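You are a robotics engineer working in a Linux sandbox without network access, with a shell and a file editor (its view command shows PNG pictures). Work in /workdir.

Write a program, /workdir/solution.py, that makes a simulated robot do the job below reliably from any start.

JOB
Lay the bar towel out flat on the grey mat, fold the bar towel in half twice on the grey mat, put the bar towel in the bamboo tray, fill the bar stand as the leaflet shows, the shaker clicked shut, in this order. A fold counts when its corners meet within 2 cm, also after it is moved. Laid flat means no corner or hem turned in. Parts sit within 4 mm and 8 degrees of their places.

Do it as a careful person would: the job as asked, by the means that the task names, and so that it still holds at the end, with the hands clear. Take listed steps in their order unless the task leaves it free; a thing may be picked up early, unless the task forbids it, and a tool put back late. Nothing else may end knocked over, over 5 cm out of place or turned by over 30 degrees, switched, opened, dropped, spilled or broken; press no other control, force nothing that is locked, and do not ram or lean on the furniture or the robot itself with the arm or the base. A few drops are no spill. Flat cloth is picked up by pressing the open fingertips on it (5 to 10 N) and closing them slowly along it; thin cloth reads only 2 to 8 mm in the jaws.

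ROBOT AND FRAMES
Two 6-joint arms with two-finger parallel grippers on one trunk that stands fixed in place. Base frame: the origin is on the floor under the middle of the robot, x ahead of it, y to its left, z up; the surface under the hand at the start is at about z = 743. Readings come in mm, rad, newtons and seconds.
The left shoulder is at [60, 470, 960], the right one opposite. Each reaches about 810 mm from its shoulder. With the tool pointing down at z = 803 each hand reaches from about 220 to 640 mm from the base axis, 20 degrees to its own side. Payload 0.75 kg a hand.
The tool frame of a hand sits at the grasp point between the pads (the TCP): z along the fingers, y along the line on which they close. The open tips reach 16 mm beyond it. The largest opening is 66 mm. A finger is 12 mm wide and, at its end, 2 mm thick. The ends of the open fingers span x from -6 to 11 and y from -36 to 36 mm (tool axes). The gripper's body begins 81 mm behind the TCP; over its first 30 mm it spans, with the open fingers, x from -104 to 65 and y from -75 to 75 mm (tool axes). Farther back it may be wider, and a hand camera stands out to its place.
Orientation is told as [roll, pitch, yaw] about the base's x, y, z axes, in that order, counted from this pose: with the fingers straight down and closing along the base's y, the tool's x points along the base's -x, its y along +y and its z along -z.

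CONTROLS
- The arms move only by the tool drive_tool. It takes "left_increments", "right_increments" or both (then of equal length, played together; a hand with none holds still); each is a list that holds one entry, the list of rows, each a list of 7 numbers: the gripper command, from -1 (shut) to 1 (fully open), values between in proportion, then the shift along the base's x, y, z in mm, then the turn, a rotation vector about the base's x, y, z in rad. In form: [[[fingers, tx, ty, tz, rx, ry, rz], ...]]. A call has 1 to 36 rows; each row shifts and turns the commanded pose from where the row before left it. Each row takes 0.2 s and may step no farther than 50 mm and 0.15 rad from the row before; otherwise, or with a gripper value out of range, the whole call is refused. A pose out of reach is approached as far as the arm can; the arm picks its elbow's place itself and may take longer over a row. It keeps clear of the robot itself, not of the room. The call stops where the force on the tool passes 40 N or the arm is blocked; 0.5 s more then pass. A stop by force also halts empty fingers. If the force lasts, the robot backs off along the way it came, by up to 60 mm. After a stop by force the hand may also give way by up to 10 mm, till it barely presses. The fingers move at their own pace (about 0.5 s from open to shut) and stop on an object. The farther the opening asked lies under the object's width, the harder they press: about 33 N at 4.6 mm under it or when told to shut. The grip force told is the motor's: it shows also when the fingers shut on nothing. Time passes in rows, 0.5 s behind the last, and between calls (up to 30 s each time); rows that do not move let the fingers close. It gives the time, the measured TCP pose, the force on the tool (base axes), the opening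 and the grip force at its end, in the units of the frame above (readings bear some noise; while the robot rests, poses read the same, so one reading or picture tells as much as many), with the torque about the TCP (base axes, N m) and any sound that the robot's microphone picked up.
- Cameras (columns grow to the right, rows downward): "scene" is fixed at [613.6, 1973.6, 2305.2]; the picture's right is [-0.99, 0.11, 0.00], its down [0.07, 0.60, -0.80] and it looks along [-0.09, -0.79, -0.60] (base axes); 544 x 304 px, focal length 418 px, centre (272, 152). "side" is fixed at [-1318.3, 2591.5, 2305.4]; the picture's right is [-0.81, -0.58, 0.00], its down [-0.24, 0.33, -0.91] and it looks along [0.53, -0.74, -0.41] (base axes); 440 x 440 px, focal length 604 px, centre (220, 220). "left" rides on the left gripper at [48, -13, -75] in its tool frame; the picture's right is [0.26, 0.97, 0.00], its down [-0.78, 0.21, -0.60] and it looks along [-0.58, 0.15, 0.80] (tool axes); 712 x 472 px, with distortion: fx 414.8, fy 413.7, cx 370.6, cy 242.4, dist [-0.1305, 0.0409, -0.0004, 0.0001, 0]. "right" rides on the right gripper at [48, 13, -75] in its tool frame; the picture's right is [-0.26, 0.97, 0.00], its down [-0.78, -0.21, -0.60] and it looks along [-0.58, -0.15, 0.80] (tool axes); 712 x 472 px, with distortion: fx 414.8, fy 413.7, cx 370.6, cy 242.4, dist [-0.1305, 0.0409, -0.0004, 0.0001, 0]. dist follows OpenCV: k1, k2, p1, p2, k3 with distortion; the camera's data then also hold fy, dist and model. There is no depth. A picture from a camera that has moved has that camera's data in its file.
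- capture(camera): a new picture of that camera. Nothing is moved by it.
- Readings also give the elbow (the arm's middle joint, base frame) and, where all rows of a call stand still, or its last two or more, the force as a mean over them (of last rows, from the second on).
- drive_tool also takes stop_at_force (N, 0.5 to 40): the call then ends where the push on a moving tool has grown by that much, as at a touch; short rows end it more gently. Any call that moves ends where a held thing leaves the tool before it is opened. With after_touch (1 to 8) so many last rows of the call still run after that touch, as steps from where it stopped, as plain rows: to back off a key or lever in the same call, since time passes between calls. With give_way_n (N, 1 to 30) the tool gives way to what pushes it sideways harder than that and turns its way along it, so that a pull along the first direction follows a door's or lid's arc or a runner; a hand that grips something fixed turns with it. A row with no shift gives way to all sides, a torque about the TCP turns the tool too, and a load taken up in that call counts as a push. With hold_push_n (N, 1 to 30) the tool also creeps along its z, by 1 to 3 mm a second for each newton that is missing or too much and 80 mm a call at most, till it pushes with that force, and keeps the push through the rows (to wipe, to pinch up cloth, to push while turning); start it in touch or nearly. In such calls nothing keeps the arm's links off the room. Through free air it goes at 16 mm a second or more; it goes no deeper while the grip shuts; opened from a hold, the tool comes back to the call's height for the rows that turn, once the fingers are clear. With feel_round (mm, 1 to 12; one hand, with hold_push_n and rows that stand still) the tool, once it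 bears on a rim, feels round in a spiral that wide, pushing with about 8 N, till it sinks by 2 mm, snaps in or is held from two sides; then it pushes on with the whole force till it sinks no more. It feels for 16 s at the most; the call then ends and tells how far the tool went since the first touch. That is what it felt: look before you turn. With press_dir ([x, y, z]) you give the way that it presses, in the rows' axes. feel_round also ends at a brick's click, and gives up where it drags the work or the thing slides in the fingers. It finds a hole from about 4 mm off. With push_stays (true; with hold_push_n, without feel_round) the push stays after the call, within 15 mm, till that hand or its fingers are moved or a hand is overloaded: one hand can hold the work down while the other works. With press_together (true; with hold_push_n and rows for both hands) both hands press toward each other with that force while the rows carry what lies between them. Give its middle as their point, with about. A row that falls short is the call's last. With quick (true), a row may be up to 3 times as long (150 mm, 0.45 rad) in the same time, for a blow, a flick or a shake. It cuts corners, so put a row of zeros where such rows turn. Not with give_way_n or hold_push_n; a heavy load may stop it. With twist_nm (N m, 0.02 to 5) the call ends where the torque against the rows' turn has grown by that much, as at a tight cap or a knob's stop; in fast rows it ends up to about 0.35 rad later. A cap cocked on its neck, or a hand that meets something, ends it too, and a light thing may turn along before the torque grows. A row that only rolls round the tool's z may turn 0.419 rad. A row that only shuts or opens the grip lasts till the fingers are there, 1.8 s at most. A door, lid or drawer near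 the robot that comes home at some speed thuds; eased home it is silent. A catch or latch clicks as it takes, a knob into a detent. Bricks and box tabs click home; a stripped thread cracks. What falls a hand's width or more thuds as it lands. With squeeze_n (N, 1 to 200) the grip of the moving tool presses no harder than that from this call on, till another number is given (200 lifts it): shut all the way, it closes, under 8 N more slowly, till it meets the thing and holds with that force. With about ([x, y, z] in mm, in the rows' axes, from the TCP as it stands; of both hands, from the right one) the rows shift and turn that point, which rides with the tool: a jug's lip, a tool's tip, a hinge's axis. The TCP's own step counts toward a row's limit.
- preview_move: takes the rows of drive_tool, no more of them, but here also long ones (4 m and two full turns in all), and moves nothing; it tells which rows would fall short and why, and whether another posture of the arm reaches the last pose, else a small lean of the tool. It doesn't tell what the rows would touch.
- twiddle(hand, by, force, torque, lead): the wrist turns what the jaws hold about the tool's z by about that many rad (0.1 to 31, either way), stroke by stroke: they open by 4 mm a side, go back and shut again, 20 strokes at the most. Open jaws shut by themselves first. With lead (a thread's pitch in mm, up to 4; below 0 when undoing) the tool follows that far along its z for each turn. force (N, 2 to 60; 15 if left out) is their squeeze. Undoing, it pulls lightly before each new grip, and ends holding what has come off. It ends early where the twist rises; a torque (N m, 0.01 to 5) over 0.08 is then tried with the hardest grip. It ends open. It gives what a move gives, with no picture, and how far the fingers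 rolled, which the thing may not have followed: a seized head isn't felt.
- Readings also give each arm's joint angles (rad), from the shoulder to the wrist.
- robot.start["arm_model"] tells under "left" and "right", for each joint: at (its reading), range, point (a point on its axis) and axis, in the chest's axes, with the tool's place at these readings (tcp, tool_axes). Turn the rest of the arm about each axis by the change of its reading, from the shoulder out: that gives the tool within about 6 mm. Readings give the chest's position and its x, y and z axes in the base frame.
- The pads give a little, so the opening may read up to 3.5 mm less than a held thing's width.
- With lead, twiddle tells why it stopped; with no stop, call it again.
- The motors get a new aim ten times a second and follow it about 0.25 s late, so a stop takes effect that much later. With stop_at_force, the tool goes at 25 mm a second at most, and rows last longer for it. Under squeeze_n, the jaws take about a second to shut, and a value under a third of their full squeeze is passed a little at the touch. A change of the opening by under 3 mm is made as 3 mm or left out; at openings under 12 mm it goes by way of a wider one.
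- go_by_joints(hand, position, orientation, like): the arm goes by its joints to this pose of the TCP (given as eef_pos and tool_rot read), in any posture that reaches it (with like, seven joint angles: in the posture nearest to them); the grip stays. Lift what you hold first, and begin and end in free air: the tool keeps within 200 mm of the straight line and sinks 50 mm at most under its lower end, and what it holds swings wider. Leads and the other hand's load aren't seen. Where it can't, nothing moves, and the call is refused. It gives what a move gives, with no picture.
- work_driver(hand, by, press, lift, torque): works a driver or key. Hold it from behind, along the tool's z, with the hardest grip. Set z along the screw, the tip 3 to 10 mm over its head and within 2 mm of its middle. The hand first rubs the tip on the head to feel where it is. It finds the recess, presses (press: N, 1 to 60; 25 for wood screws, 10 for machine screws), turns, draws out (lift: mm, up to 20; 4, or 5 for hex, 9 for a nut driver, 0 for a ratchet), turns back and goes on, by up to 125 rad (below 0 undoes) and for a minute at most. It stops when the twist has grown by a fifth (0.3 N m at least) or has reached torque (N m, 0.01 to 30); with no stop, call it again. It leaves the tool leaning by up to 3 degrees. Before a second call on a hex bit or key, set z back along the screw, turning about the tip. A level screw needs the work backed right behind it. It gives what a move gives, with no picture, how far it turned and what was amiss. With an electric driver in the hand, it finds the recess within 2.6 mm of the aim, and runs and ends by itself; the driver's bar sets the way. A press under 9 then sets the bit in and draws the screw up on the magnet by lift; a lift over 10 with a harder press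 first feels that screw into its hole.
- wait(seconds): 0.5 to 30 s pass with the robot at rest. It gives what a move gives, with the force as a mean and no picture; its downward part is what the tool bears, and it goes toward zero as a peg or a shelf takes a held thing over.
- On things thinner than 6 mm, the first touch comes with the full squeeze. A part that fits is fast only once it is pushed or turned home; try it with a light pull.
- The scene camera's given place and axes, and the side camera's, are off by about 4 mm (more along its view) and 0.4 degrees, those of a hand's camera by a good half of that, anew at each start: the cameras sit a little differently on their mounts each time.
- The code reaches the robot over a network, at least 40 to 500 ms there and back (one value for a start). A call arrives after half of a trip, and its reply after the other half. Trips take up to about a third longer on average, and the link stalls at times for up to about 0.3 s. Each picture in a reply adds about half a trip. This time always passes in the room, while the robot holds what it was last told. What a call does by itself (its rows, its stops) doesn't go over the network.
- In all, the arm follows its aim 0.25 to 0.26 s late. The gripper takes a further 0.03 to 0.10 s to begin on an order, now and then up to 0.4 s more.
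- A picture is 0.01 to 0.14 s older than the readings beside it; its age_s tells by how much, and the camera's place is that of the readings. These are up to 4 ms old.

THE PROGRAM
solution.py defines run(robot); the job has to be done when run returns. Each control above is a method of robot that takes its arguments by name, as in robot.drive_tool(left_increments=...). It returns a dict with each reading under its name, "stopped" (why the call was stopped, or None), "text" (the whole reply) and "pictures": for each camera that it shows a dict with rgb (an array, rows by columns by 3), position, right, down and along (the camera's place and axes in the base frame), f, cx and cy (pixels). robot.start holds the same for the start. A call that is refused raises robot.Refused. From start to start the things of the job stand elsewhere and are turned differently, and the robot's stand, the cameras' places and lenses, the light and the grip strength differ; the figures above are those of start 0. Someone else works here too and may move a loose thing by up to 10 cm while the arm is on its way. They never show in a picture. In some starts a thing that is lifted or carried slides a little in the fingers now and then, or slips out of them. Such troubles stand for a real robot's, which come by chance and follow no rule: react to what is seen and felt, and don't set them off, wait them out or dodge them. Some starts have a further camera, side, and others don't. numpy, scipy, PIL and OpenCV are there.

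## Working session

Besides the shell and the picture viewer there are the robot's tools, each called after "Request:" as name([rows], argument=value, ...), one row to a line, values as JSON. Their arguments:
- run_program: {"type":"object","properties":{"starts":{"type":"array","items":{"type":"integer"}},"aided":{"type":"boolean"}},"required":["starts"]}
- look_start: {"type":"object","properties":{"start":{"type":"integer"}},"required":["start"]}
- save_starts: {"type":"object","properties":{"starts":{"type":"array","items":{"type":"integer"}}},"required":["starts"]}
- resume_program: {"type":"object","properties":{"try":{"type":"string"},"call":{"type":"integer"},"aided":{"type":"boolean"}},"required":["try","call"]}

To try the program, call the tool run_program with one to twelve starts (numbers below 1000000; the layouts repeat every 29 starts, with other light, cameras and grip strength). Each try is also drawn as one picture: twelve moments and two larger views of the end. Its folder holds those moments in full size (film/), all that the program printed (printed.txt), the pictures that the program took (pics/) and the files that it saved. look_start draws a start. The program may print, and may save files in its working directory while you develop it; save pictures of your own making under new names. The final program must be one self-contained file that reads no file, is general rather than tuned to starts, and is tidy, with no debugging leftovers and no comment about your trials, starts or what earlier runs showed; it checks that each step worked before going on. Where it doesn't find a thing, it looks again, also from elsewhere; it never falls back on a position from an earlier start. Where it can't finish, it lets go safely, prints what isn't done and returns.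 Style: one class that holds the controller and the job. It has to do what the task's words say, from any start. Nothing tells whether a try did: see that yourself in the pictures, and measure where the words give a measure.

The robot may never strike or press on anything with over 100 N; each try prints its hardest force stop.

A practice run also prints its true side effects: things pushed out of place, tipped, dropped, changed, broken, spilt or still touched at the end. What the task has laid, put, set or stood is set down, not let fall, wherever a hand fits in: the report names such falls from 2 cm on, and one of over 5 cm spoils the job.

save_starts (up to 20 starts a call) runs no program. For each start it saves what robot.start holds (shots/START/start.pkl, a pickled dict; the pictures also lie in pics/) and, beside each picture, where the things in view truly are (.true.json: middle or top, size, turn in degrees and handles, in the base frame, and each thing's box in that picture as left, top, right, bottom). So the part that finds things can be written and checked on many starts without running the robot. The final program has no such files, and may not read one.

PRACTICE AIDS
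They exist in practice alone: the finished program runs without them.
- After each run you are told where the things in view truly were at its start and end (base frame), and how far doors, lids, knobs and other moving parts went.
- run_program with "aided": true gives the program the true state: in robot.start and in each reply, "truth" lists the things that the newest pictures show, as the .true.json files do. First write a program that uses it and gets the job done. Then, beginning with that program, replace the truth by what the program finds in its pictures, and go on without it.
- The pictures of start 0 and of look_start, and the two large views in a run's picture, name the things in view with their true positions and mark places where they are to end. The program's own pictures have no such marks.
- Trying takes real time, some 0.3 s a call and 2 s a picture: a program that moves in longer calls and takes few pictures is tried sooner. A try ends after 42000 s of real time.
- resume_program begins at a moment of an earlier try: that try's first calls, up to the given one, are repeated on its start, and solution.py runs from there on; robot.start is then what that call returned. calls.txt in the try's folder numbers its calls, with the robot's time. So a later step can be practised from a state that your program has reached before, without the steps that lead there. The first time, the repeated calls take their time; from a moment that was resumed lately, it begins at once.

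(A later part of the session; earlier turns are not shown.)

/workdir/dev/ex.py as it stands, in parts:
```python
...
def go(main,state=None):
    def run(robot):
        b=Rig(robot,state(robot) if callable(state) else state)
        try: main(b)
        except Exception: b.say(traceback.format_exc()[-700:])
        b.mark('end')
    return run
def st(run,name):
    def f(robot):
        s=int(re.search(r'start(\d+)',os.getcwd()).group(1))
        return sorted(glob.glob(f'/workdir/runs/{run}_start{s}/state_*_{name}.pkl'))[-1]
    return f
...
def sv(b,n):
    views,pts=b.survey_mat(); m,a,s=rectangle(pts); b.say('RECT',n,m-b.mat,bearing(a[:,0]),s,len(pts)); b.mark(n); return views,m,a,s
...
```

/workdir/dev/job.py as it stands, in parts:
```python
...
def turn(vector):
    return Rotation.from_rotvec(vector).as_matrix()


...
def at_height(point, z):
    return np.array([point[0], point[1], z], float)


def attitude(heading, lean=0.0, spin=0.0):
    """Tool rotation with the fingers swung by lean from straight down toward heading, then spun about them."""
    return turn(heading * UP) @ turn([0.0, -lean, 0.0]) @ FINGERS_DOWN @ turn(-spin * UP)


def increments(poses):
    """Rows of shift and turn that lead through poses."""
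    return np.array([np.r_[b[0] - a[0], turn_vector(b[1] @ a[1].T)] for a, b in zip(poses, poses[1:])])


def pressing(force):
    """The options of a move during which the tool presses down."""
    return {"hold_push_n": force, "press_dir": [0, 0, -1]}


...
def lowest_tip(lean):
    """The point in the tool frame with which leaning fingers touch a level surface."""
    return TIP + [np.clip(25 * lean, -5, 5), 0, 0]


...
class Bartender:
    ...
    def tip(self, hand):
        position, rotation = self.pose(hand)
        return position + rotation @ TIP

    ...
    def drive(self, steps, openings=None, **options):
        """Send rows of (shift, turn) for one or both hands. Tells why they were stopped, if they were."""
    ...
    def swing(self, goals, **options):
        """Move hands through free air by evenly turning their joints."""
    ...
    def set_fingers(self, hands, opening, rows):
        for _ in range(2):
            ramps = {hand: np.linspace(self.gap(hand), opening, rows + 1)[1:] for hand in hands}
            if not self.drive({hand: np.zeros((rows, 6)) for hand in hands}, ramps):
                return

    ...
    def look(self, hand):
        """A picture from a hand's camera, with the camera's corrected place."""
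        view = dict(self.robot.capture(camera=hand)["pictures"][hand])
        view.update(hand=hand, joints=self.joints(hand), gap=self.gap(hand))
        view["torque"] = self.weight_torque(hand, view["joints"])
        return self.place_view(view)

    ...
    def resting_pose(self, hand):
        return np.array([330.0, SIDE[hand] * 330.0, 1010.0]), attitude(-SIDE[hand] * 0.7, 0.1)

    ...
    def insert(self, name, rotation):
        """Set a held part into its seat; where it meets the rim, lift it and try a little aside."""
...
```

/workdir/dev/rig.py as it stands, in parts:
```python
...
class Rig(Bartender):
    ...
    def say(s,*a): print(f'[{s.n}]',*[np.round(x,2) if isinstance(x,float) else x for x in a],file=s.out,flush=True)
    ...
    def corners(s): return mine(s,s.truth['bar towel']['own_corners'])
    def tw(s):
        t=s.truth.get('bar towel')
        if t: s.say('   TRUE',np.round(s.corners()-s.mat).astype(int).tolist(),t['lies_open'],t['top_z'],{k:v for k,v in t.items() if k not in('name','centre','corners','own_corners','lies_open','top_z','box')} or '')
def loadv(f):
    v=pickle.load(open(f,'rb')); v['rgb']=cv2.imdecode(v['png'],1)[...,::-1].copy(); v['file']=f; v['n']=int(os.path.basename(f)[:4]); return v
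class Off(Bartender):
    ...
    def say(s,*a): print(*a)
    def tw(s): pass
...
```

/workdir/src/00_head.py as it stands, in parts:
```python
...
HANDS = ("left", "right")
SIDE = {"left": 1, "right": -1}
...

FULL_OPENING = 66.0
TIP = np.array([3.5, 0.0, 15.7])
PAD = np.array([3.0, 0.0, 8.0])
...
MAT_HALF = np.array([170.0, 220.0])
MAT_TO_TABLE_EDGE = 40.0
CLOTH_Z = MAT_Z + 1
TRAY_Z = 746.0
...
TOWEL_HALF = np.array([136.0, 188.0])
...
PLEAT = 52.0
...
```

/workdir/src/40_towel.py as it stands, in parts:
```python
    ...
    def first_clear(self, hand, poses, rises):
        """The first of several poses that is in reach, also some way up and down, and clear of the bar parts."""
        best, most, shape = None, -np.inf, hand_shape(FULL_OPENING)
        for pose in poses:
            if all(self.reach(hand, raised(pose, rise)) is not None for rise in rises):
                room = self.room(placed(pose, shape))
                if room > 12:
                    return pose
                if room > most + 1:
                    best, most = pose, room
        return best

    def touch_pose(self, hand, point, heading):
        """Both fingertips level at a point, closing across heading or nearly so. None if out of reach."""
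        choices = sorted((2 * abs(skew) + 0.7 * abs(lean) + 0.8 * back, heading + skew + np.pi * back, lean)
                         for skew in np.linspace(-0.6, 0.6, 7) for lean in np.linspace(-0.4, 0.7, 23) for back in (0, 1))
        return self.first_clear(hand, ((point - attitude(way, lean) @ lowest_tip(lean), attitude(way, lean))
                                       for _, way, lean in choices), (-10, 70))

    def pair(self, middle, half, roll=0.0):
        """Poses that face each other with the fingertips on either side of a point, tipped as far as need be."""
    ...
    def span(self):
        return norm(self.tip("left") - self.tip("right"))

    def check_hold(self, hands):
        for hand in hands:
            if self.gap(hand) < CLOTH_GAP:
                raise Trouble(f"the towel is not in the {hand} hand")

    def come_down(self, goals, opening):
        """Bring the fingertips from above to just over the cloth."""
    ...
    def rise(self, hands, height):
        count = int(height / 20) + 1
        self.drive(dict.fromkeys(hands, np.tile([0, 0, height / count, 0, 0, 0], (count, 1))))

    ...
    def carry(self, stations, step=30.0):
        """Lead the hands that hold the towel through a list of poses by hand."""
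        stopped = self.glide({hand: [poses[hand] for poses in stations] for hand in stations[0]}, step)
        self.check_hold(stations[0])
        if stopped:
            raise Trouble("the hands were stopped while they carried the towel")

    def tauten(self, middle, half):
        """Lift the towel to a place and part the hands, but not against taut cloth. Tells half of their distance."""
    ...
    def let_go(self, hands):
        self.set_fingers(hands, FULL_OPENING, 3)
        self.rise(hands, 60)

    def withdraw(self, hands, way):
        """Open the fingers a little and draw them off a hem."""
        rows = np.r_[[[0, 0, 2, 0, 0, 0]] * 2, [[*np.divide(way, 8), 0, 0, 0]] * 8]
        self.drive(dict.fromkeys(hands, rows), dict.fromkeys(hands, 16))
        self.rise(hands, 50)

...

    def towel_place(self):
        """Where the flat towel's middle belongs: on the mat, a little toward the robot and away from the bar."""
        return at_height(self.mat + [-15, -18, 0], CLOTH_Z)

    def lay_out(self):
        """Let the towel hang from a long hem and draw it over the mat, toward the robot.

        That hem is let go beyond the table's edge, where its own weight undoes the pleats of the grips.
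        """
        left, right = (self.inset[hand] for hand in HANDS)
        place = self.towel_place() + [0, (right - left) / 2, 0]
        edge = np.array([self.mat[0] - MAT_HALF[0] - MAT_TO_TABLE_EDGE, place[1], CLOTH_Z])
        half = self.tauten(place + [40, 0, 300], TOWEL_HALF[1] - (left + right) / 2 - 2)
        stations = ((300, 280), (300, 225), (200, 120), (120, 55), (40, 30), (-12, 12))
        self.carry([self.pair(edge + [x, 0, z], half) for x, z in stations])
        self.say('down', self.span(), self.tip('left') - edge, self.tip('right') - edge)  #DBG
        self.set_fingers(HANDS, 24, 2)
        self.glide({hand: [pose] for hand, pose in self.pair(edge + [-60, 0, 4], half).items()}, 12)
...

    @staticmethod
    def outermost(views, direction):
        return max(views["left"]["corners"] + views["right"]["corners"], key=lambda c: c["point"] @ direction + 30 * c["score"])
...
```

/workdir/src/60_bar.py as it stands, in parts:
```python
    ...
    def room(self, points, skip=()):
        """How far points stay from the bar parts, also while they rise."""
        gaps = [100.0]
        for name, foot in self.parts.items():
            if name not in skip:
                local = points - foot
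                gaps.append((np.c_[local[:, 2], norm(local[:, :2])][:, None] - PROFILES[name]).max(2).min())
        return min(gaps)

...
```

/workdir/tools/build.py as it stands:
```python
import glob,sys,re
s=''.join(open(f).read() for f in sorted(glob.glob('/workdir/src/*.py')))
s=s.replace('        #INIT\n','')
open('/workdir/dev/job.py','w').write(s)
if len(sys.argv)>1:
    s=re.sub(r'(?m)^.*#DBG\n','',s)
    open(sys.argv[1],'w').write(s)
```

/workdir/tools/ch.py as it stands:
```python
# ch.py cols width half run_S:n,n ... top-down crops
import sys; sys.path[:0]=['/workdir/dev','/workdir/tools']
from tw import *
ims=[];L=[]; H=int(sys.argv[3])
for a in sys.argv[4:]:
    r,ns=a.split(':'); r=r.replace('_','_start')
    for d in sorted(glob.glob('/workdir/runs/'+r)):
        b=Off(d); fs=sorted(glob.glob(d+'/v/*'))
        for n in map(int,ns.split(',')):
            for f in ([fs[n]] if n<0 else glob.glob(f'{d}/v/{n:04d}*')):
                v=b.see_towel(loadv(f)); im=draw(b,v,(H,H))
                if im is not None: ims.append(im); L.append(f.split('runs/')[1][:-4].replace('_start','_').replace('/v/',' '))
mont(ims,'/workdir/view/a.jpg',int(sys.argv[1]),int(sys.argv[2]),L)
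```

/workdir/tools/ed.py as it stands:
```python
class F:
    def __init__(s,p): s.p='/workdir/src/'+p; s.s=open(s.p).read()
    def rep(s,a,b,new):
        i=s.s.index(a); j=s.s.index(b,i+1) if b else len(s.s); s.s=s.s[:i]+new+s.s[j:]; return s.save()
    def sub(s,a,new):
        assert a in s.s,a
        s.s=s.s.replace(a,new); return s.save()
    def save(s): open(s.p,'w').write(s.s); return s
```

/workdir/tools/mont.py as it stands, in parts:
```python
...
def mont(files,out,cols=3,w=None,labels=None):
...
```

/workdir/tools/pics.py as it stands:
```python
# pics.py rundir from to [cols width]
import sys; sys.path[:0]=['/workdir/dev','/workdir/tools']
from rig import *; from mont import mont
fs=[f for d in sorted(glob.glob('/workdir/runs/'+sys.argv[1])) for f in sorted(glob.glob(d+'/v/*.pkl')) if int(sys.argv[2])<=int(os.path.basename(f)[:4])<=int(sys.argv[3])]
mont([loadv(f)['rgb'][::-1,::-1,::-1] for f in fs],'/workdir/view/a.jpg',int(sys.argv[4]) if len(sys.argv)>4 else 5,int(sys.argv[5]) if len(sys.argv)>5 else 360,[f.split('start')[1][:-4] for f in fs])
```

```bash
cd /workdir; d=$(ls -dt runs/* | head -1); echo $d; cut -c1-220 $d/out.txt; python3 tools/pics.py "$(basename $d)" 0 999 3 560
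```

```text
runs/042_start4
[119] [array([8. , 0.8, 1.7]), array([-7.6,  0.7,  3.7]), array([-7.6,  0.7,  3.5]), array([8.1, 0.7, 1.6])]
[122] [array([12.3,  1.8,  1.5]), array([-53.6,   1.7,   3.8]), array([-52.7,   0.1,   3.1]), array([13.3,  0.6,  1.7])]
[126]    TRUE [[121, 171, 1], [-86, 164, 12], [-81, -205, 3], [123, -206, 2]] 0.89 755.0 
[126] RECT u [  0.7 -17.1   1. ] 0.01 [242.4 375.4] 91066
[126] MARK u t 221.8
[126] MARK end t 221.8
```

View /workdir/view/a.jpg

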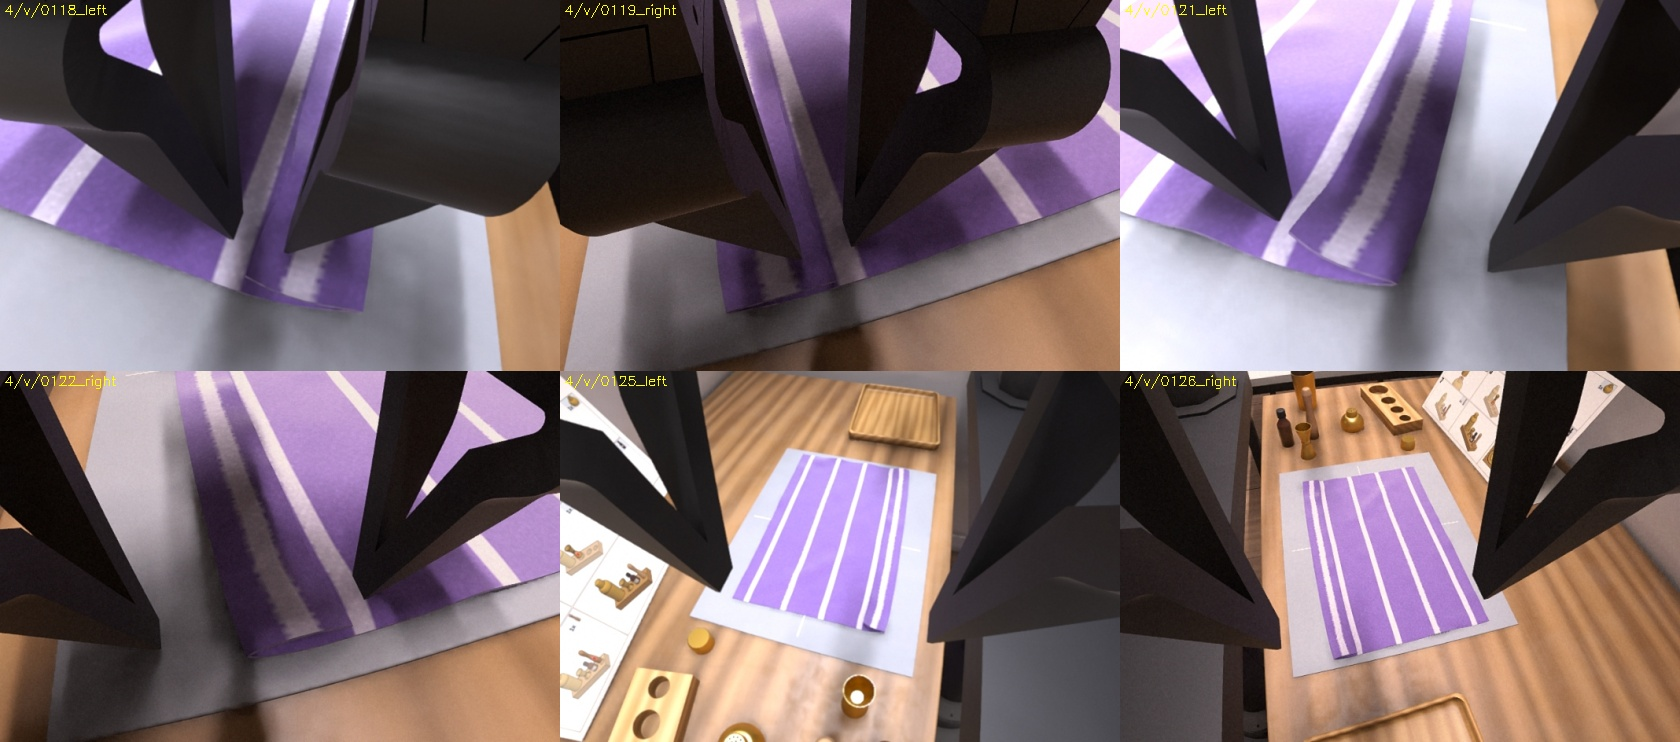

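```bash
cd /workdir && cat >> dev/ex.py <<'E'
def unroll(b,pts,w0=16,push=4,dh=2.5):
    def pose(h,w):
        R=turn([0,dh/w,0])@attitude(-SIDE[h]*np.pi/2,0.0)
        return at_height(pts[h]+[w0/2-w/2,0,0],CLOTH_Z+1+dh/2)-R@TIP,R
    b.come_down({h:pose(h,w0) for h in HANDS},w0)
    b.drive(dict.fromkeys(HANDS,np.zeros((4,6))),**pressing(push))
    ramp=np.r_[np.linspace(w0,66,9),66,66]
    b.drive({h:increments([pose(h,w) for w in ramp]) for h in HANDS},dict.fromkeys(HANDS,ramp[1:]),**pressing(push)); b.look('left'); b.look('right')
    b.rise(HANDS,50)
def edge2(b,pts,bites,way=1,push=7,dh=2.0,out=8):
    """pts: points on the hem; way=1: far hem"""
    leans={h:np.arccos(-b.touch_pose(h,pts[h],-SIDE[h]*np.pi/2)[1][2,2]) for h in HANDS}
    def pose(h,w):
        w=max(w,10)
        R=turn([0,way*dh/w,0])@attitude(-SIDE[h]*np.pi/2,leans[h])
        return at_height(pts[h]+[way*(w/2-bites[h]),0,0],MAT_Z+dh/2)-R@lowest_tip(leans[h]),R
    ramp={h:np.r_[[bites[h]+out]*5,np.linspace(bites[h]+out,0,6),0,0] for h in HANDS}
    b.come_down({h:pose(h,ramp[h][0]) for h in HANDS},max(bites.values())+out)
    if b.drive({h:increments([pose(h,w) for w in ramp[h]]) for h in HANDS},{h:ramp[h][1:] for h in HANDS},**pressing(push)): b.set_fingers(HANDS,0,3)
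    b.rise(HANDS,30); b.say('edge2',[b.gap(h) for h in HANDS]); b.look('left'); b.look('right')
E
cat > solution.py <<'E'
import sys; sys.path.insert(0,'/workdir/dev')
from ex import *
def main(b):
    c=b.corners()
    unroll(b,{'left':at_height(c[1]-[0,14,0],744),'right':at_height(c[2]+[0,14,0],744)},dh=0.0,push=6)
    b.tw(); c=b.corners()
    edge2(b,{'left':at_height(c[0]-[0,14,0],744),'right':at_height(c[3]+[0,14,0],744)},{'left':20,'right':30})
    b.check_hold(HANDS)
    place=b.towel_place(); half=b.tauten(place+[40,0,300],172); b.look('left'); b.look('right')
    b.carry([b.pair(place+[x,0,z],half,r) for x,z,r in ((150,300,0),(150,250,0),(45,140,0.2),(-45,60,0.4),(-100,25,0.5),(-118,8,0.5))])
    b.withdraw(HANDS,[-35,0,0])
    sv(b,'u')
run=go(main,st('041','end'))
E
cat > tools/last.sh <<'E'
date; d=$(ls -d /workdir/runs/* | tail -1); echo $d; grep -v MARK $d/out.txt | sed 's/np.float64//g; s/array//g; s/  */ /g' | cut -c1-200; python3 /workdir/tools/pics.py "$(basename $d)" 0 9999 ${1:-4} ${2:-420}
E
```

```text
(no output)
```

Request:
resume_program(try="041_start4", call=113, aided=true)

```text
start 4: the program ran to its end; ended at 249 s after 25 calls; force stops 0; side effects: none; picture: runs/043_start4/film.png
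truly, at the start (base frame, mm): bar towel middle [574.0, -377.0, 762.0], its own corners [[602.0, -438.0, 741.0], [679.0, -386.0, 752.0], [619.0, -339.0, 783.0], [503.0, -465.0, 741.0]], 20% lying open; grey mat top [406.0, 20.0, 743.0], turned -90.0 degrees; towel tray top [351.0, -410.0, 746.0], turned -87.0 degrees; bamboo bar stand middle [532.0, 439.0, 755.0], turned -79.0 degrees; gold shaker tin middle [321.0, 516.0, 790.0], turned 97.0 degrees; gold jigger middle [304.0, 293.0, 777.0], turned -1.0 degrees; small bitters bottle middle [261.0, 349.0, 785.0], turned -117.0 degrees; wooden muddler middle [323.0, 364.0, 802.0], turned -93.0 degrees; gold strainer dome middle [423.0, 384.0, 764.0], turned 87.0 degrees; gold shaker cap middle [534.0, 273.0, 751.0], turned 31.0 degrees; bamboo tray middle [351.0, -410.0, 751.0], turned -87.0 degrees
truly, at the end (base frame, mm): bar towel middle [419.0, 9.0, 746.0], its own corners [[273.0, 175.0, 744.0], [542.0, 198.0, 748.0], [562.0, -167.0, 744.0], [300.0, -174.0, 751.0]], 92% lying open; grey mat top [406.0, 20.0, 743.0], turned -90.0 degrees; towel tray top [351.0, -410.0, 746.0], turned -87.0 degrees; bamboo bar stand middle [532.0, 439.0, 755.0], turned -79.0 degrees; gold shaker tin middle [321.0, 516.0, 790.0], turned 97.0 degrees; gold jigger middle [304.0, 293.0, 777.0], turned -1.0 degrees; small bitters bottle middle [261.0, 349.0, 785.0], turned -117.0 degrees; wooden muddler middle [323.0, 364.0, 802.0], turned -93.0 degrees; gold strainer dome middle [423.0, 384.0, 764.0], turned 87.0 degrees; gold shaker cap middle [534.0, 273.0, 751.0], turned 31.0 degrees; bamboo tray middle [351.0, -410.0, 751.0], turned -87.0 degrees
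```

```bash
cd /workdir && bash tools/last.sh
```

```text
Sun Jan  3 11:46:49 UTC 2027
/workdir/runs/043_start4
[121] TRUE [[86, 176, 1], [-123, 165, 11], [-119, -202, 3], [94, -202, 2]] 0.89 754.0 
[126] edge2 [1.2, 1.9]
[130] taut 342.1 344
[138] TRUE [[-131, 157, 1], [139, 176, 5], [153, -189, 1], [-109, -192, 8]] 0.92 766.0 
[138] RECT u [ 19.4 -11. 1. ] 0.04 [254. 370.9] 93618
```

View /workdir/view/a.jpg

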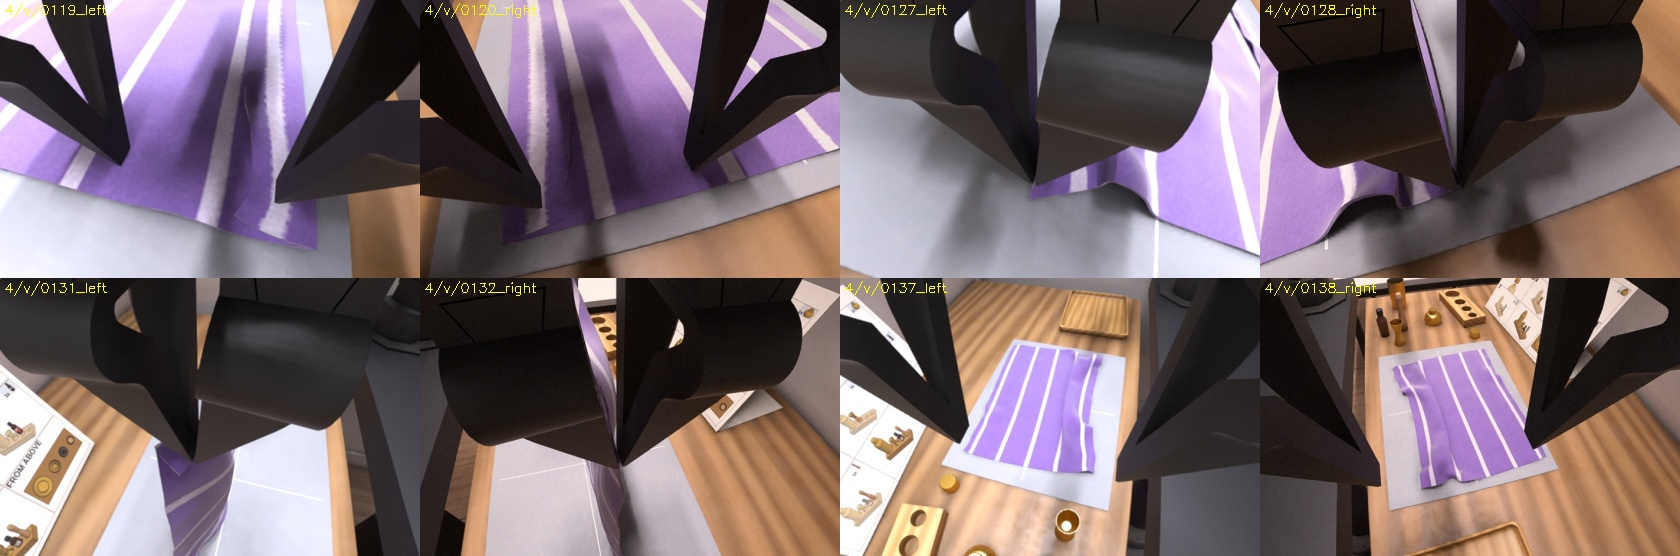

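```bash
cd /workdir && cut -c1-260 runs/043_start4/moves.txt | tail -11;  python3 tools/ch.py 2 700 230 '043_4:-1,-2'
```

```text
122 drive_tool {} t 221.0 real 1 ('l', 6, [489.3, 181.3, 833.6], [-6.3, 3.5, 0.6], 37.5) ('r', 6, [494.2, -157.6, 839.4], [-6.3, -4.7, -0.4], 38.1)  
123 drive_tool {} t 222.3 real 1 ('l', 3, [485.5, 180.4, 771.7], [1.7, -1.4, 1.2], 37.5) ('r', 3, [490.6, -159.3, 774.5], [-0.7, -0.5, 2.1], 38.1)  
124 drive_tool {} t 223.1 real 1 ('l', 1, [484.4, 181.7, 761.7], [1.7, -1.4, 2.5], 37.5) ('r', 1, [492.0, -160.0, 765.9], [1.4, 1.1, 1.5], 38.1)  
125 drive_tool {'hold_push_n': 7, 'press_dir': [0, 0, -1]} t 231.0 real 27 ('l', 12, [478.7, 181.3, 759.5], [0.8, -0.3, 6.8], 1.2) ('r', 12, [482.6, -161.3, 760.6], [-2.2, -2.7, 9.5], 7.8)  
126 drive_tool {} t 232.6 real 5 ('l', 2, [470.8, 184.7, 764.5], [6.1, -4.2, -3.2], 1.2) ('r', 2, [474.5, -165.6, 764.9], [1.2, -0.5, 0.9], 1.9)  
129 drive_tool {} t 235.7 real 9 ('l', 10, [430.1, 163.5, 1074.9], [-0.4, 1.8, -3.3], 0.9) ('r', 10, [428.3, -149.8, 1078.1], [-0.5, -0.2, -3.1], 1.6)  
130 drive_tool {'stop_at_force': 18} t 237.5 real 4 ('l', 1, [431.1, 174.9, 1057.9], [5.4, -4.8, 2.4], 0.9) ('r', 1, [429.4, -162.5, 1062.8], [6.5, 4.7, 2.5], 1.6)  
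133 drive_tool {} t 242.7 real 14 ('l', 21, [294.1, 162.3, 785.4], [0.4, -1.1, 0.6], 0.9) ('r', 21, [286.3, -165.9, 784.6], [1.1, 0.6, 1.4], 1.6)  ["left hand out of reach, approached as far as the arm can: row 20 (row 20: the arm would meet the robot's body; 
134 drive_tool {} t 244.1 real 3 ('l', 10, [290.5, 165.2, 783.8], [1.7, -1.0, 0.4], 15.8) ('r', 10, [282.5, -167.3, 783.3], [1.7, 0.7, -1.4], 15.5)  ["left hand out of reach, approached as far as the arm can: row 4 (row 4: the arm would meet the robot's body; 
135 drive_tool {} t 245.4 real 3 ('l', 3, [287.2, 170.8, 824.3], [0.0, 0.9, -4.2], 15.8) ('r', 3, [278.8, -174.5, 824.5], [0.5, -0.8, -2.8], 15.5)  
136 drive_tool {} t 248.2 real 2 ('l', 10, [331.2, 341.4, 1116.5], [-0.1, 0.4, -3.3], 65.7) ('r', 10, [334.0, -291.7, 1118.1], [-0.7, 0.1, -3.8], 65.7)  
```

View /workdir/view/a.jpg

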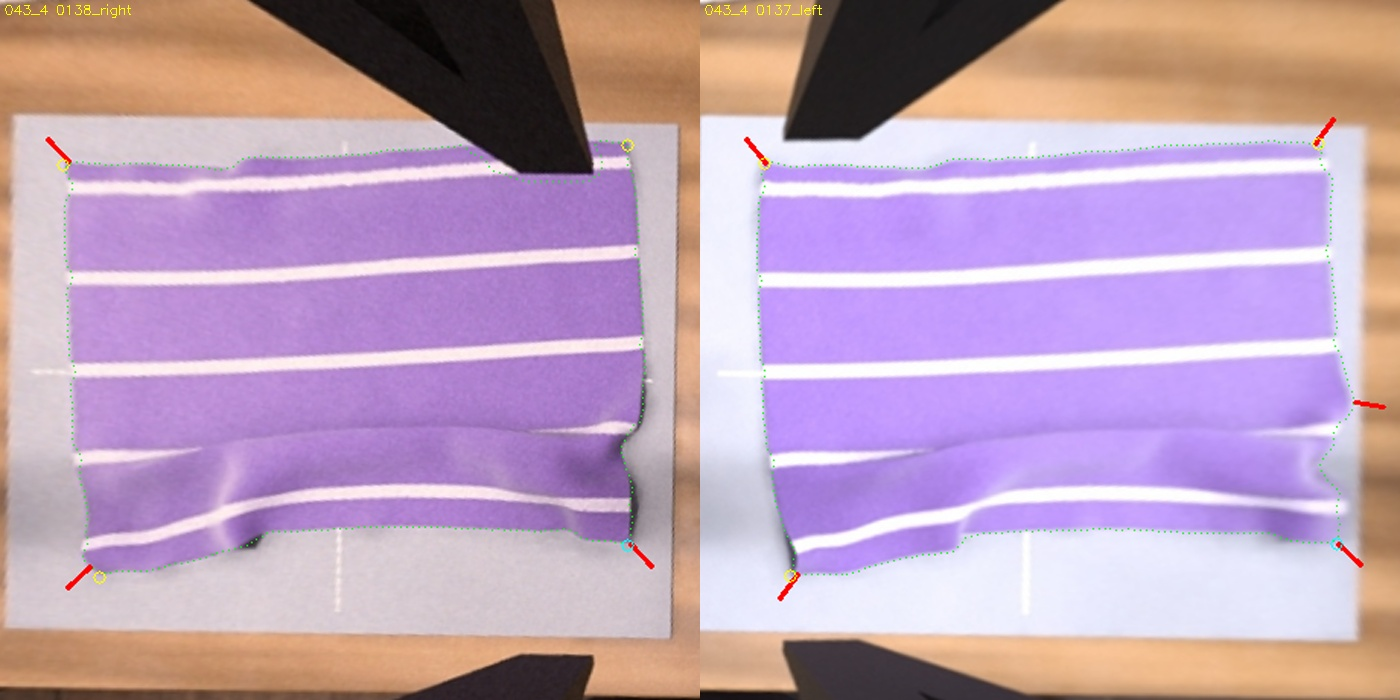

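```bash
cd /workdir
cp solution.py /tmp/s43.py; cat > solution.py <<'E'
import sys; sys.path.insert(0,'/workdir/dev')
from ex import *
def main(b):
    b.swing({'right':b.resting_pose('right')})
    for y in (170,0):
      for name,R in (('h-90',attitude(-np.pi/2,0.1)),('r.3',turn([0,-.3,0])@attitude(-np.pi/2,0.1)),('r.6',turn([0,-.6,0])@attitude(-np.pi/2,0.1)),('r-.3',turn([0,.3,0])@attitude(-np.pi/2,0.1)),('h0',attitude(0,0)),('h0l.5',attitude(0,0.5)),('h-2.4',attitude(-2.4,0)),('h-3.1',attitude(-3.1,0))):
        if y==0 and name not in('h-90','h0'): continue
        b.swing({'left':(np.array([380,y,900.]),R)}); o=[]
        p=np.array(b.now['left_eef_pos'])
        for z in (760,790,820,860,900,960):
            r=b.robot._r.preview_move(left_increments=[[[1,0,0,z-p[2],0,0,0]]+[[1,-20,0,0,0,0,0]]*14])
            m=re.search(r"row (\d+)[^;]*?body[^.]*?(\d+\.?\d*) mm",r['text'])
            if not o and name=='h-90' and y: b.say(r['text'][:900])
            o.append((z,int(p[0]-20*(int(m.group(1))-1)+float(m.group(2))) if m else None))
        b.say(y,name,o)
run=go(main)
E
```

```text
(no output)
```

Request:
run_program(starts=[4], aided=true)

```text
start 4: the program ran to its end; ended at 38 s after 71 calls; force stops 0; side effects: none; picture: runs/044_start4/film.png
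truly, at the start (base frame, mm): bar towel middle [574.0, -377.0, 762.0], its own corners [[602.0, -438.0, 741.0], [679.0, -386.0, 752.0], [619.0, -339.0, 783.0], [503.0, -465.0, 741.0]], 20% lying open; grey mat top [406.0, 20.0, 743.0], turned -90.0 degrees; towel tray top [351.0, -410.0, 746.0], turned -87.0 degrees; bamboo bar stand middle [532.0, 439.0, 755.0], turned -79.0 degrees; gold shaker tin middle [321.0, 516.0, 790.0], turned 97.0 degrees; gold jigger middle [304.0, 293.0, 777.0], turned -1.0 degrees; small bitters bottle middle [261.0, 349.0, 785.0], turned -117.0 degrees; wooden muddler middle [323.0, 364.0, 802.0], turned -93.0 degrees; gold strainer dome middle [423.0, 384.0, 764.0], turned 87.0 degrees; gold shaker cap middle [534.0, 273.0, 751.0], turned 31.0 degrees; bamboo tray middle [351.0, -410.0, 751.0], turned -87.0 degrees
truly, at the end (base frame, mm): bar towel middle [574.0, -377.0, 762.0], its own corners [[602.0, -438.0, 741.0], [679.0, -386.0, 752.0], [619.0, -339.0, 783.0], [503.0, -465.0, 741.0]], 20% lying open; grey mat top [406.0, 20.0, 743.0], turned -90.0 degrees; towel tray top [351.0, -410.0, 746.0], turned -87.0 degrees; bamboo bar stand middle [532.0, 439.0, 755.0], turned -79.0 degrees; gold shaker tin middle [321.0, 516.0, 790.0], turned 97.0 degrees; gold jigger middle [304.0, 293.0, 777.0], turned -1.0 degrees; small bitters bottle middle [261.0, 349.0, 785.0], turned -117.0 degrees; wooden muddler middle [323.0, 364.0, 802.0], turned -93.0 degrees; gold strainer dome middle [423.0, 384.0, 764.0], turned 87.0 degrees; gold shaker cap middle [534.0, 273.0, 751.0], turned 31.0 degrees; bamboo tray middle [351.0, -410.0, 751.0], turned -87.0 degrees; leaflet middle [745.0, 244.0, 873.0], turned -83.0 degrees
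```

```bash
cd /workdir && cat runs/044_start4/out.txt
```

```text
[2] left hand would fall short: row 8, 9, 10, 11, 12, 13, 14, 15 (row 8: the arm would meet the robot's body; short by 13.0 mm and 0.0 rad; no clear posture reaches the last pose from here)
[2] 170 h-90 [(760, 255), (790, 238), (820, 227), (860, None), (900, None), (960, None)]
[3] 170 r.3 [(760, 276), (790, 251), (820, 229), (860, None), (900, None), (960, None)]
[4] 170 r.6 [(760, 296), (790, 291), (820, 250), (860, None), (900, None), (960, None)]
[5] 170 r-.3 [(760, 221), (790, 220), (820, 215), (860, None), (900, None), (960, None)]
[6] 170 h0 [(760, 207), (790, 198), (820, 190), (860, None), (900, None), (960, None)]
[7] 170 h0l.5 [(760, 274), (790, 228), (820, 194), (860, None), (900, None), (960, None)]
[8] 170 h-2.4 [(760, 239), (790, 233), (820, 215), (860, None), (900, None), (960, None)]
[9] 170 h-3.1 [(760, 206), (790, 201), (820, 190), (860, None), (900, None), (960, None)]
[10] 0 h-90 [(760, 239), (790, 236), (820, 223), (860, None), (900, None), (960, None)]
[11] 0 h0 [(760, 206), (790, 199), (820, 191), (860, None), (900, None), (960, None)]
[11] MARK end t 37.4
```

```bash
cd /workdir && python3 - <<'E'
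import sys; sys.path.insert(0,'tools')
from ed import F
F('00_head.py').sub('MAT_TO_TABLE_EDGE = 40.0\n','').sub('\nFULL_OPENING','''# The front and the top of the beam that bears the arms.
BEAM_X, BEAM_Z = 170.0, 850.0

FULL_OPENING''')
F('60_bar.py').sub('from the bar parts, also while they rise."""\n        gaps = [100.0]','from the robot\'s beam and the bar parts, also while they rise."""\n        gaps = [np.maximum(points[:, 0] - BEAM_X, points[:, 2] - BEAM_Z).min()]')
f=F('40_towel.py')
f.sub('and clear of the bar parts','and has room')
f.rep('    def towel_place(','    @staticmethod\n    def outermost','''    def towel_place(self):
        """Where the flat towel's middle belongs: on the mat, toward where the arms reach best and away from the bar."""
        return at_height(self.mat + [np.clip(430 - self.mat[0], -15, 10), -18, 0], CLOTH_Z)

    def lay_out(self, used=PLEAT):
        """Let the towel hang from a long hem, of which the grips have used some width, and draw it onto the mat."""
        left, right = (self.inset[hand] for hand in HANDS)
        place = self.towel_place() + [0, (right - left) / 2, 0]
        half = self.tauten(place + [40, 0, 320], TOWEL_HALF[1] - (left + right) / 2)
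        length, end = 2 * TOWEL_HALF[0] - used, used - TOWEL_HALF[0]
        stations = ((175, length + 45, 0), (175, length - 5, 0), (70, 0.6 * length, 0.1), (end + 85, 0.3 * length, 0.2),
                    (end + 25, 28, 0.2), (end, 6, 0.1))
        self.carry([self.pair(place + [x, 0, z], half, roll) for x, z, roll in stations], 22)
        self.say('down', self.span(), self.tip('left') - place, self.tip('right') - place)  #DBG
        self.let_go(HANDS)

''')
E
python3 tools/build.py
cat > solution.py <<'E'
import sys; sys.path.insert(0,'/workdir/dev')
from ex import *
def main(b):
    for bites in ((20,20),(16,24)):
        c=b.corners(); f=lambda s:max(c,key=lambda p:p@[1,s,0])
        edge2(b,{h:at_height(f(SIDE[h])-[0,SIDE[h]*14,0],744) for h in HANDS},dict(zip(HANDS,bites)))
        b.check_hold(HANDS); b.inset=dict.fromkeys(HANDS,14)
        b.lay_out(18)
        sv(b,'u')
run=go(main,st('041','end'))
E
```

```text
(no output)
```

Request:
resume_program(try="041_start4", call=113, aided=true)

```text
start 4: the program ran to its end; ended at 243 s after 16 calls; force stops 0; side effects: none; picture: runs/045_start4/film.png
truly, at the start (base frame, mm): bar towel middle [574.0, -377.0, 762.0], its own corners [[602.0, -438.0, 741.0], [679.0, -386.0, 752.0], [619.0, -339.0, 783.0], [503.0, -465.0, 741.0]], 20% lying open; grey mat top [406.0, 20.0, 743.0], turned -90.0 degrees; towel tray top [351.0, -410.0, 746.0], turned -87.0 degrees; bamboo bar stand middle [532.0, 439.0, 755.0], turned -79.0 degrees; gold shaker tin middle [321.0, 516.0, 790.0], turned 97.0 degrees; gold jigger middle [304.0, 293.0, 777.0], turned -1.0 degrees; small bitters bottle middle [261.0, 349.0, 785.0], turned -117.0 degrees; wooden muddler middle [323.0, 364.0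, 802.0], turned -93.0 degrees; gold strainer dome middle [423.0, 384.0, 764.0], turned 87.0 degrees; gold shaker cap middle [534.0, 273.0, 751.0], turned 31.0 degrees; bamboo tray middle [351.0, -410.0, 751.0], turned -87.0 degrees
truly, at the end (base frame, mm): bar towel middle [443.0, 1.0, 745.0], its own corners [[298.0, 179.0, 744.0], [572.0, 190.0, 744.0], [581.0, -187.0, 743.0], [304.0, -183.0, 744.0]], 98% lying open; grey mat top [406.0, 20.0, 743.0], turned -90.0 degrees; towel tray top [351.0, -410.0, 746.0], turned -87.0 degrees; bamboo bar stand middle [532.0, 439.0, 755.0], turned -79.0 degrees; gold shaker tin middle [321.0, 516.0, 790.0], turned 97.0 degrees; gold jigger middle [304.0, 293.0, 777.0], turned -1.0 degrees; small bitters bottle middle [261.0, 349.0, 785.0], turned -117.0 degrees; wooden muddler middle [323.0, 364.0, 802.0], turned -93.0 degrees; gold strainer dome middle [423.0, 384.0, 764.0], turned 87.0 degrees; gold shaker cap middle [534.0, 273.0, 751.0], turned 31.0 degrees; leaflet middle [745.0, 244.0, 873.0], turned -83.0 degrees; bamboo tray middle [351.0, -410.0, 751.0], turned -87.0 degrees
```

```bash
cd /workdir && bash tools/last.sh; grep -c "body" runs/045_start4/moves.txt
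```

```text
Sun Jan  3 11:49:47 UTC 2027
/workdir/runs/045_start4
[118] edge2 [1.9, 1.9]
[122] taut 345.56 348.0
[123] down 340.33 [-114.6 169.9 3.3] [-111. -170.4 7.4]
[128] TRUE [[-106, 161, 1], [168, 168, 1], [172, -210, 0], [-105, -201, 1]] 0.98 756.0 
[128] RECT u [ 38.4 -20.2 1. ] 0.0 [272.9 367.7] 100487
[129] ^^^^^^^^^^^^^^^^^^^^^^^^^^^^^^^^^^^^^^^^^
 File "/workdir/dev/ex.py", line 130, in edge2
 b.come_down({h:pose(h,ramp[h][0]) for h in HANDS},max(bites.values())+out)
 ~~~~~~~~~~~^^^^^^^^^^^^^^^^^^^^^^^^^^^^^^^^^^^^^^^^^^^^^^^^^^^^^^^^^^^^^^^
 File "/workdir/dev/job.py", line 905, in come_down
 self.glide({hand: [(position + rise * UP, rotation)] for hand, (position, rotation) in goals.items()}, 30)
 ~~~~~~~~~~^^^^^^^^^^^^^^^^^^^^^^^^^^^^^^^^^^^^^^^^^^^^^^^^^^^^^^^^^^^^^^^^^^^^^^^^^^^^^^^^^^^^^^^^^^^^^^^^
 File "/workdir/dev/job.py", line 516, in glide
 raise Trouble(f"the {hand} hand cannot reach {np.round(pose[0])}")
job.Trouble: the left hand cannot reach [569. 162. 795.]

0
```

View /workdir/view/a.jpg

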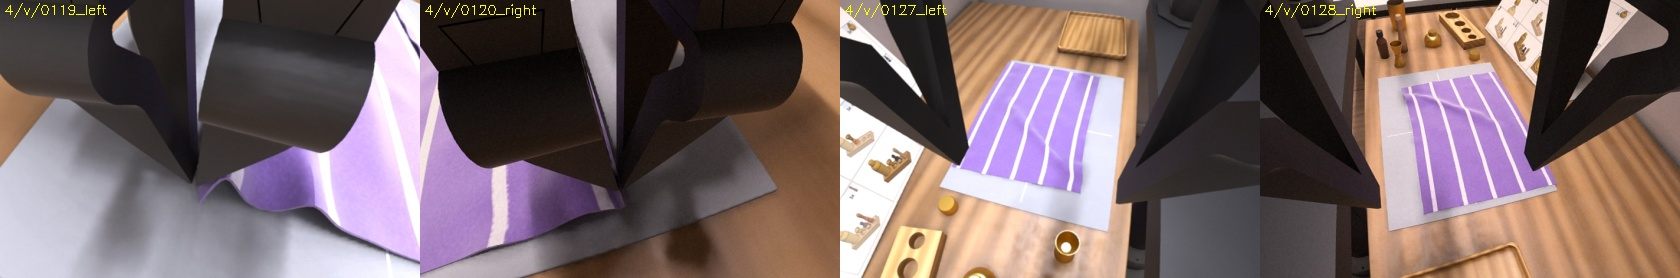

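```bash
cd /workdir && cut -c1-230 runs/045_start4/moves.txt | head -8; python3 - <<'E'
import sys; sys.path[:0]=['/workdir/dev','/workdir/tools']
from tw import *
ims=[];L=[]
for f in ('045_start4/v/0119_left','045_start4/v/0120_right','043_start4/v/0127_left','043_start4/v/0128_right','043_start4/v/0131_left','043_start4/v/0132_right'):
    im=loadv('/workdir/runs/'+f+'.pkl')['rgb'][170:420,220:470,::-1]
    ims.append((255*(im/255)**0.5).astype(np.uint8)); L.append(f)
mont(ims,'/workdir/view/a.jpg',3,450,L)
E
```

```text
114 drive_tool {} t 211.4 real 2 ('l', 10, [520.7, 176.2, 831.3], [-6.2, 5.1, -0.1], 27.6) ('r', 10, [524.3, -161.9, 837.5], [-7.0, -4.0, 0.1], 27.9)  
115 drive_tool {} t 212.7 real 1 ('l', 3, [520.4, 176.0, 773.1], [1.0, -1.0, 1.4], 27.6) ('r', 3, [526.7, -162.7, 775.0], [2.5, 0.1, 1.1], 27.9)  
116 drive_tool {} t 213.5 real 1 ('l', 1, [520.1, 177.5, 761.0], [1.5, -0.5, 0.9], 27.6) ('r', 1, [525.7, -162.9, 765.7], [2.0, 1.3, 0.8], 27.9)  
117 drive_tool {'hold_push_n': 7, 'press_dir': [0, 0, -1]} t 221.4 real 23 ('l', 12, [518.2, 179.7, 759.4], [-3.2, 3.8, 7.8], 2.8) ('r', 12, [522.6, -164.7, 761.9], [-0.4, -2.0, 8.8], 3.7)  
118 drive_tool {} t 222.4 real 3 ('l', 2, [507.1, 181.7, 761.5], [-0.2, -1.8, 0.5], 1.9) ('r', 2, [515.0, -166.8, 770.3], [-0.4, 1.1, 2.8], 1.9)  
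121 drive_tool {} t 225.8 real 8 ('l', 11, [456.2, 166.1, 1096.9], [-0.5, 1.2, -2.9], 1.9) ('r', 11, [451.4, -153.9, 1094.8], [0.0, 0.7, -2.8], 1.9)  
122 drive_tool {'stop_at_force': 18} t 227.5 real 4 ('l', 1, [455.8, 176.3, 1075.3], [7.0, -5.7, 2.8], 1.9) ('r', 1, [454.1, -164.9, 1083.4], [6.6, 5.6, 4.2], 1.9)  
123 drive_tool {} t 233.9 real 17 ('l', 28, [298.1, 169.6, 761.2], [1.3, -2.0, 1.5], 1.9) ('r', 28, [303.0, -163.5, 768.8], [1.5, 0.0, 6.6], 2.2)  
```

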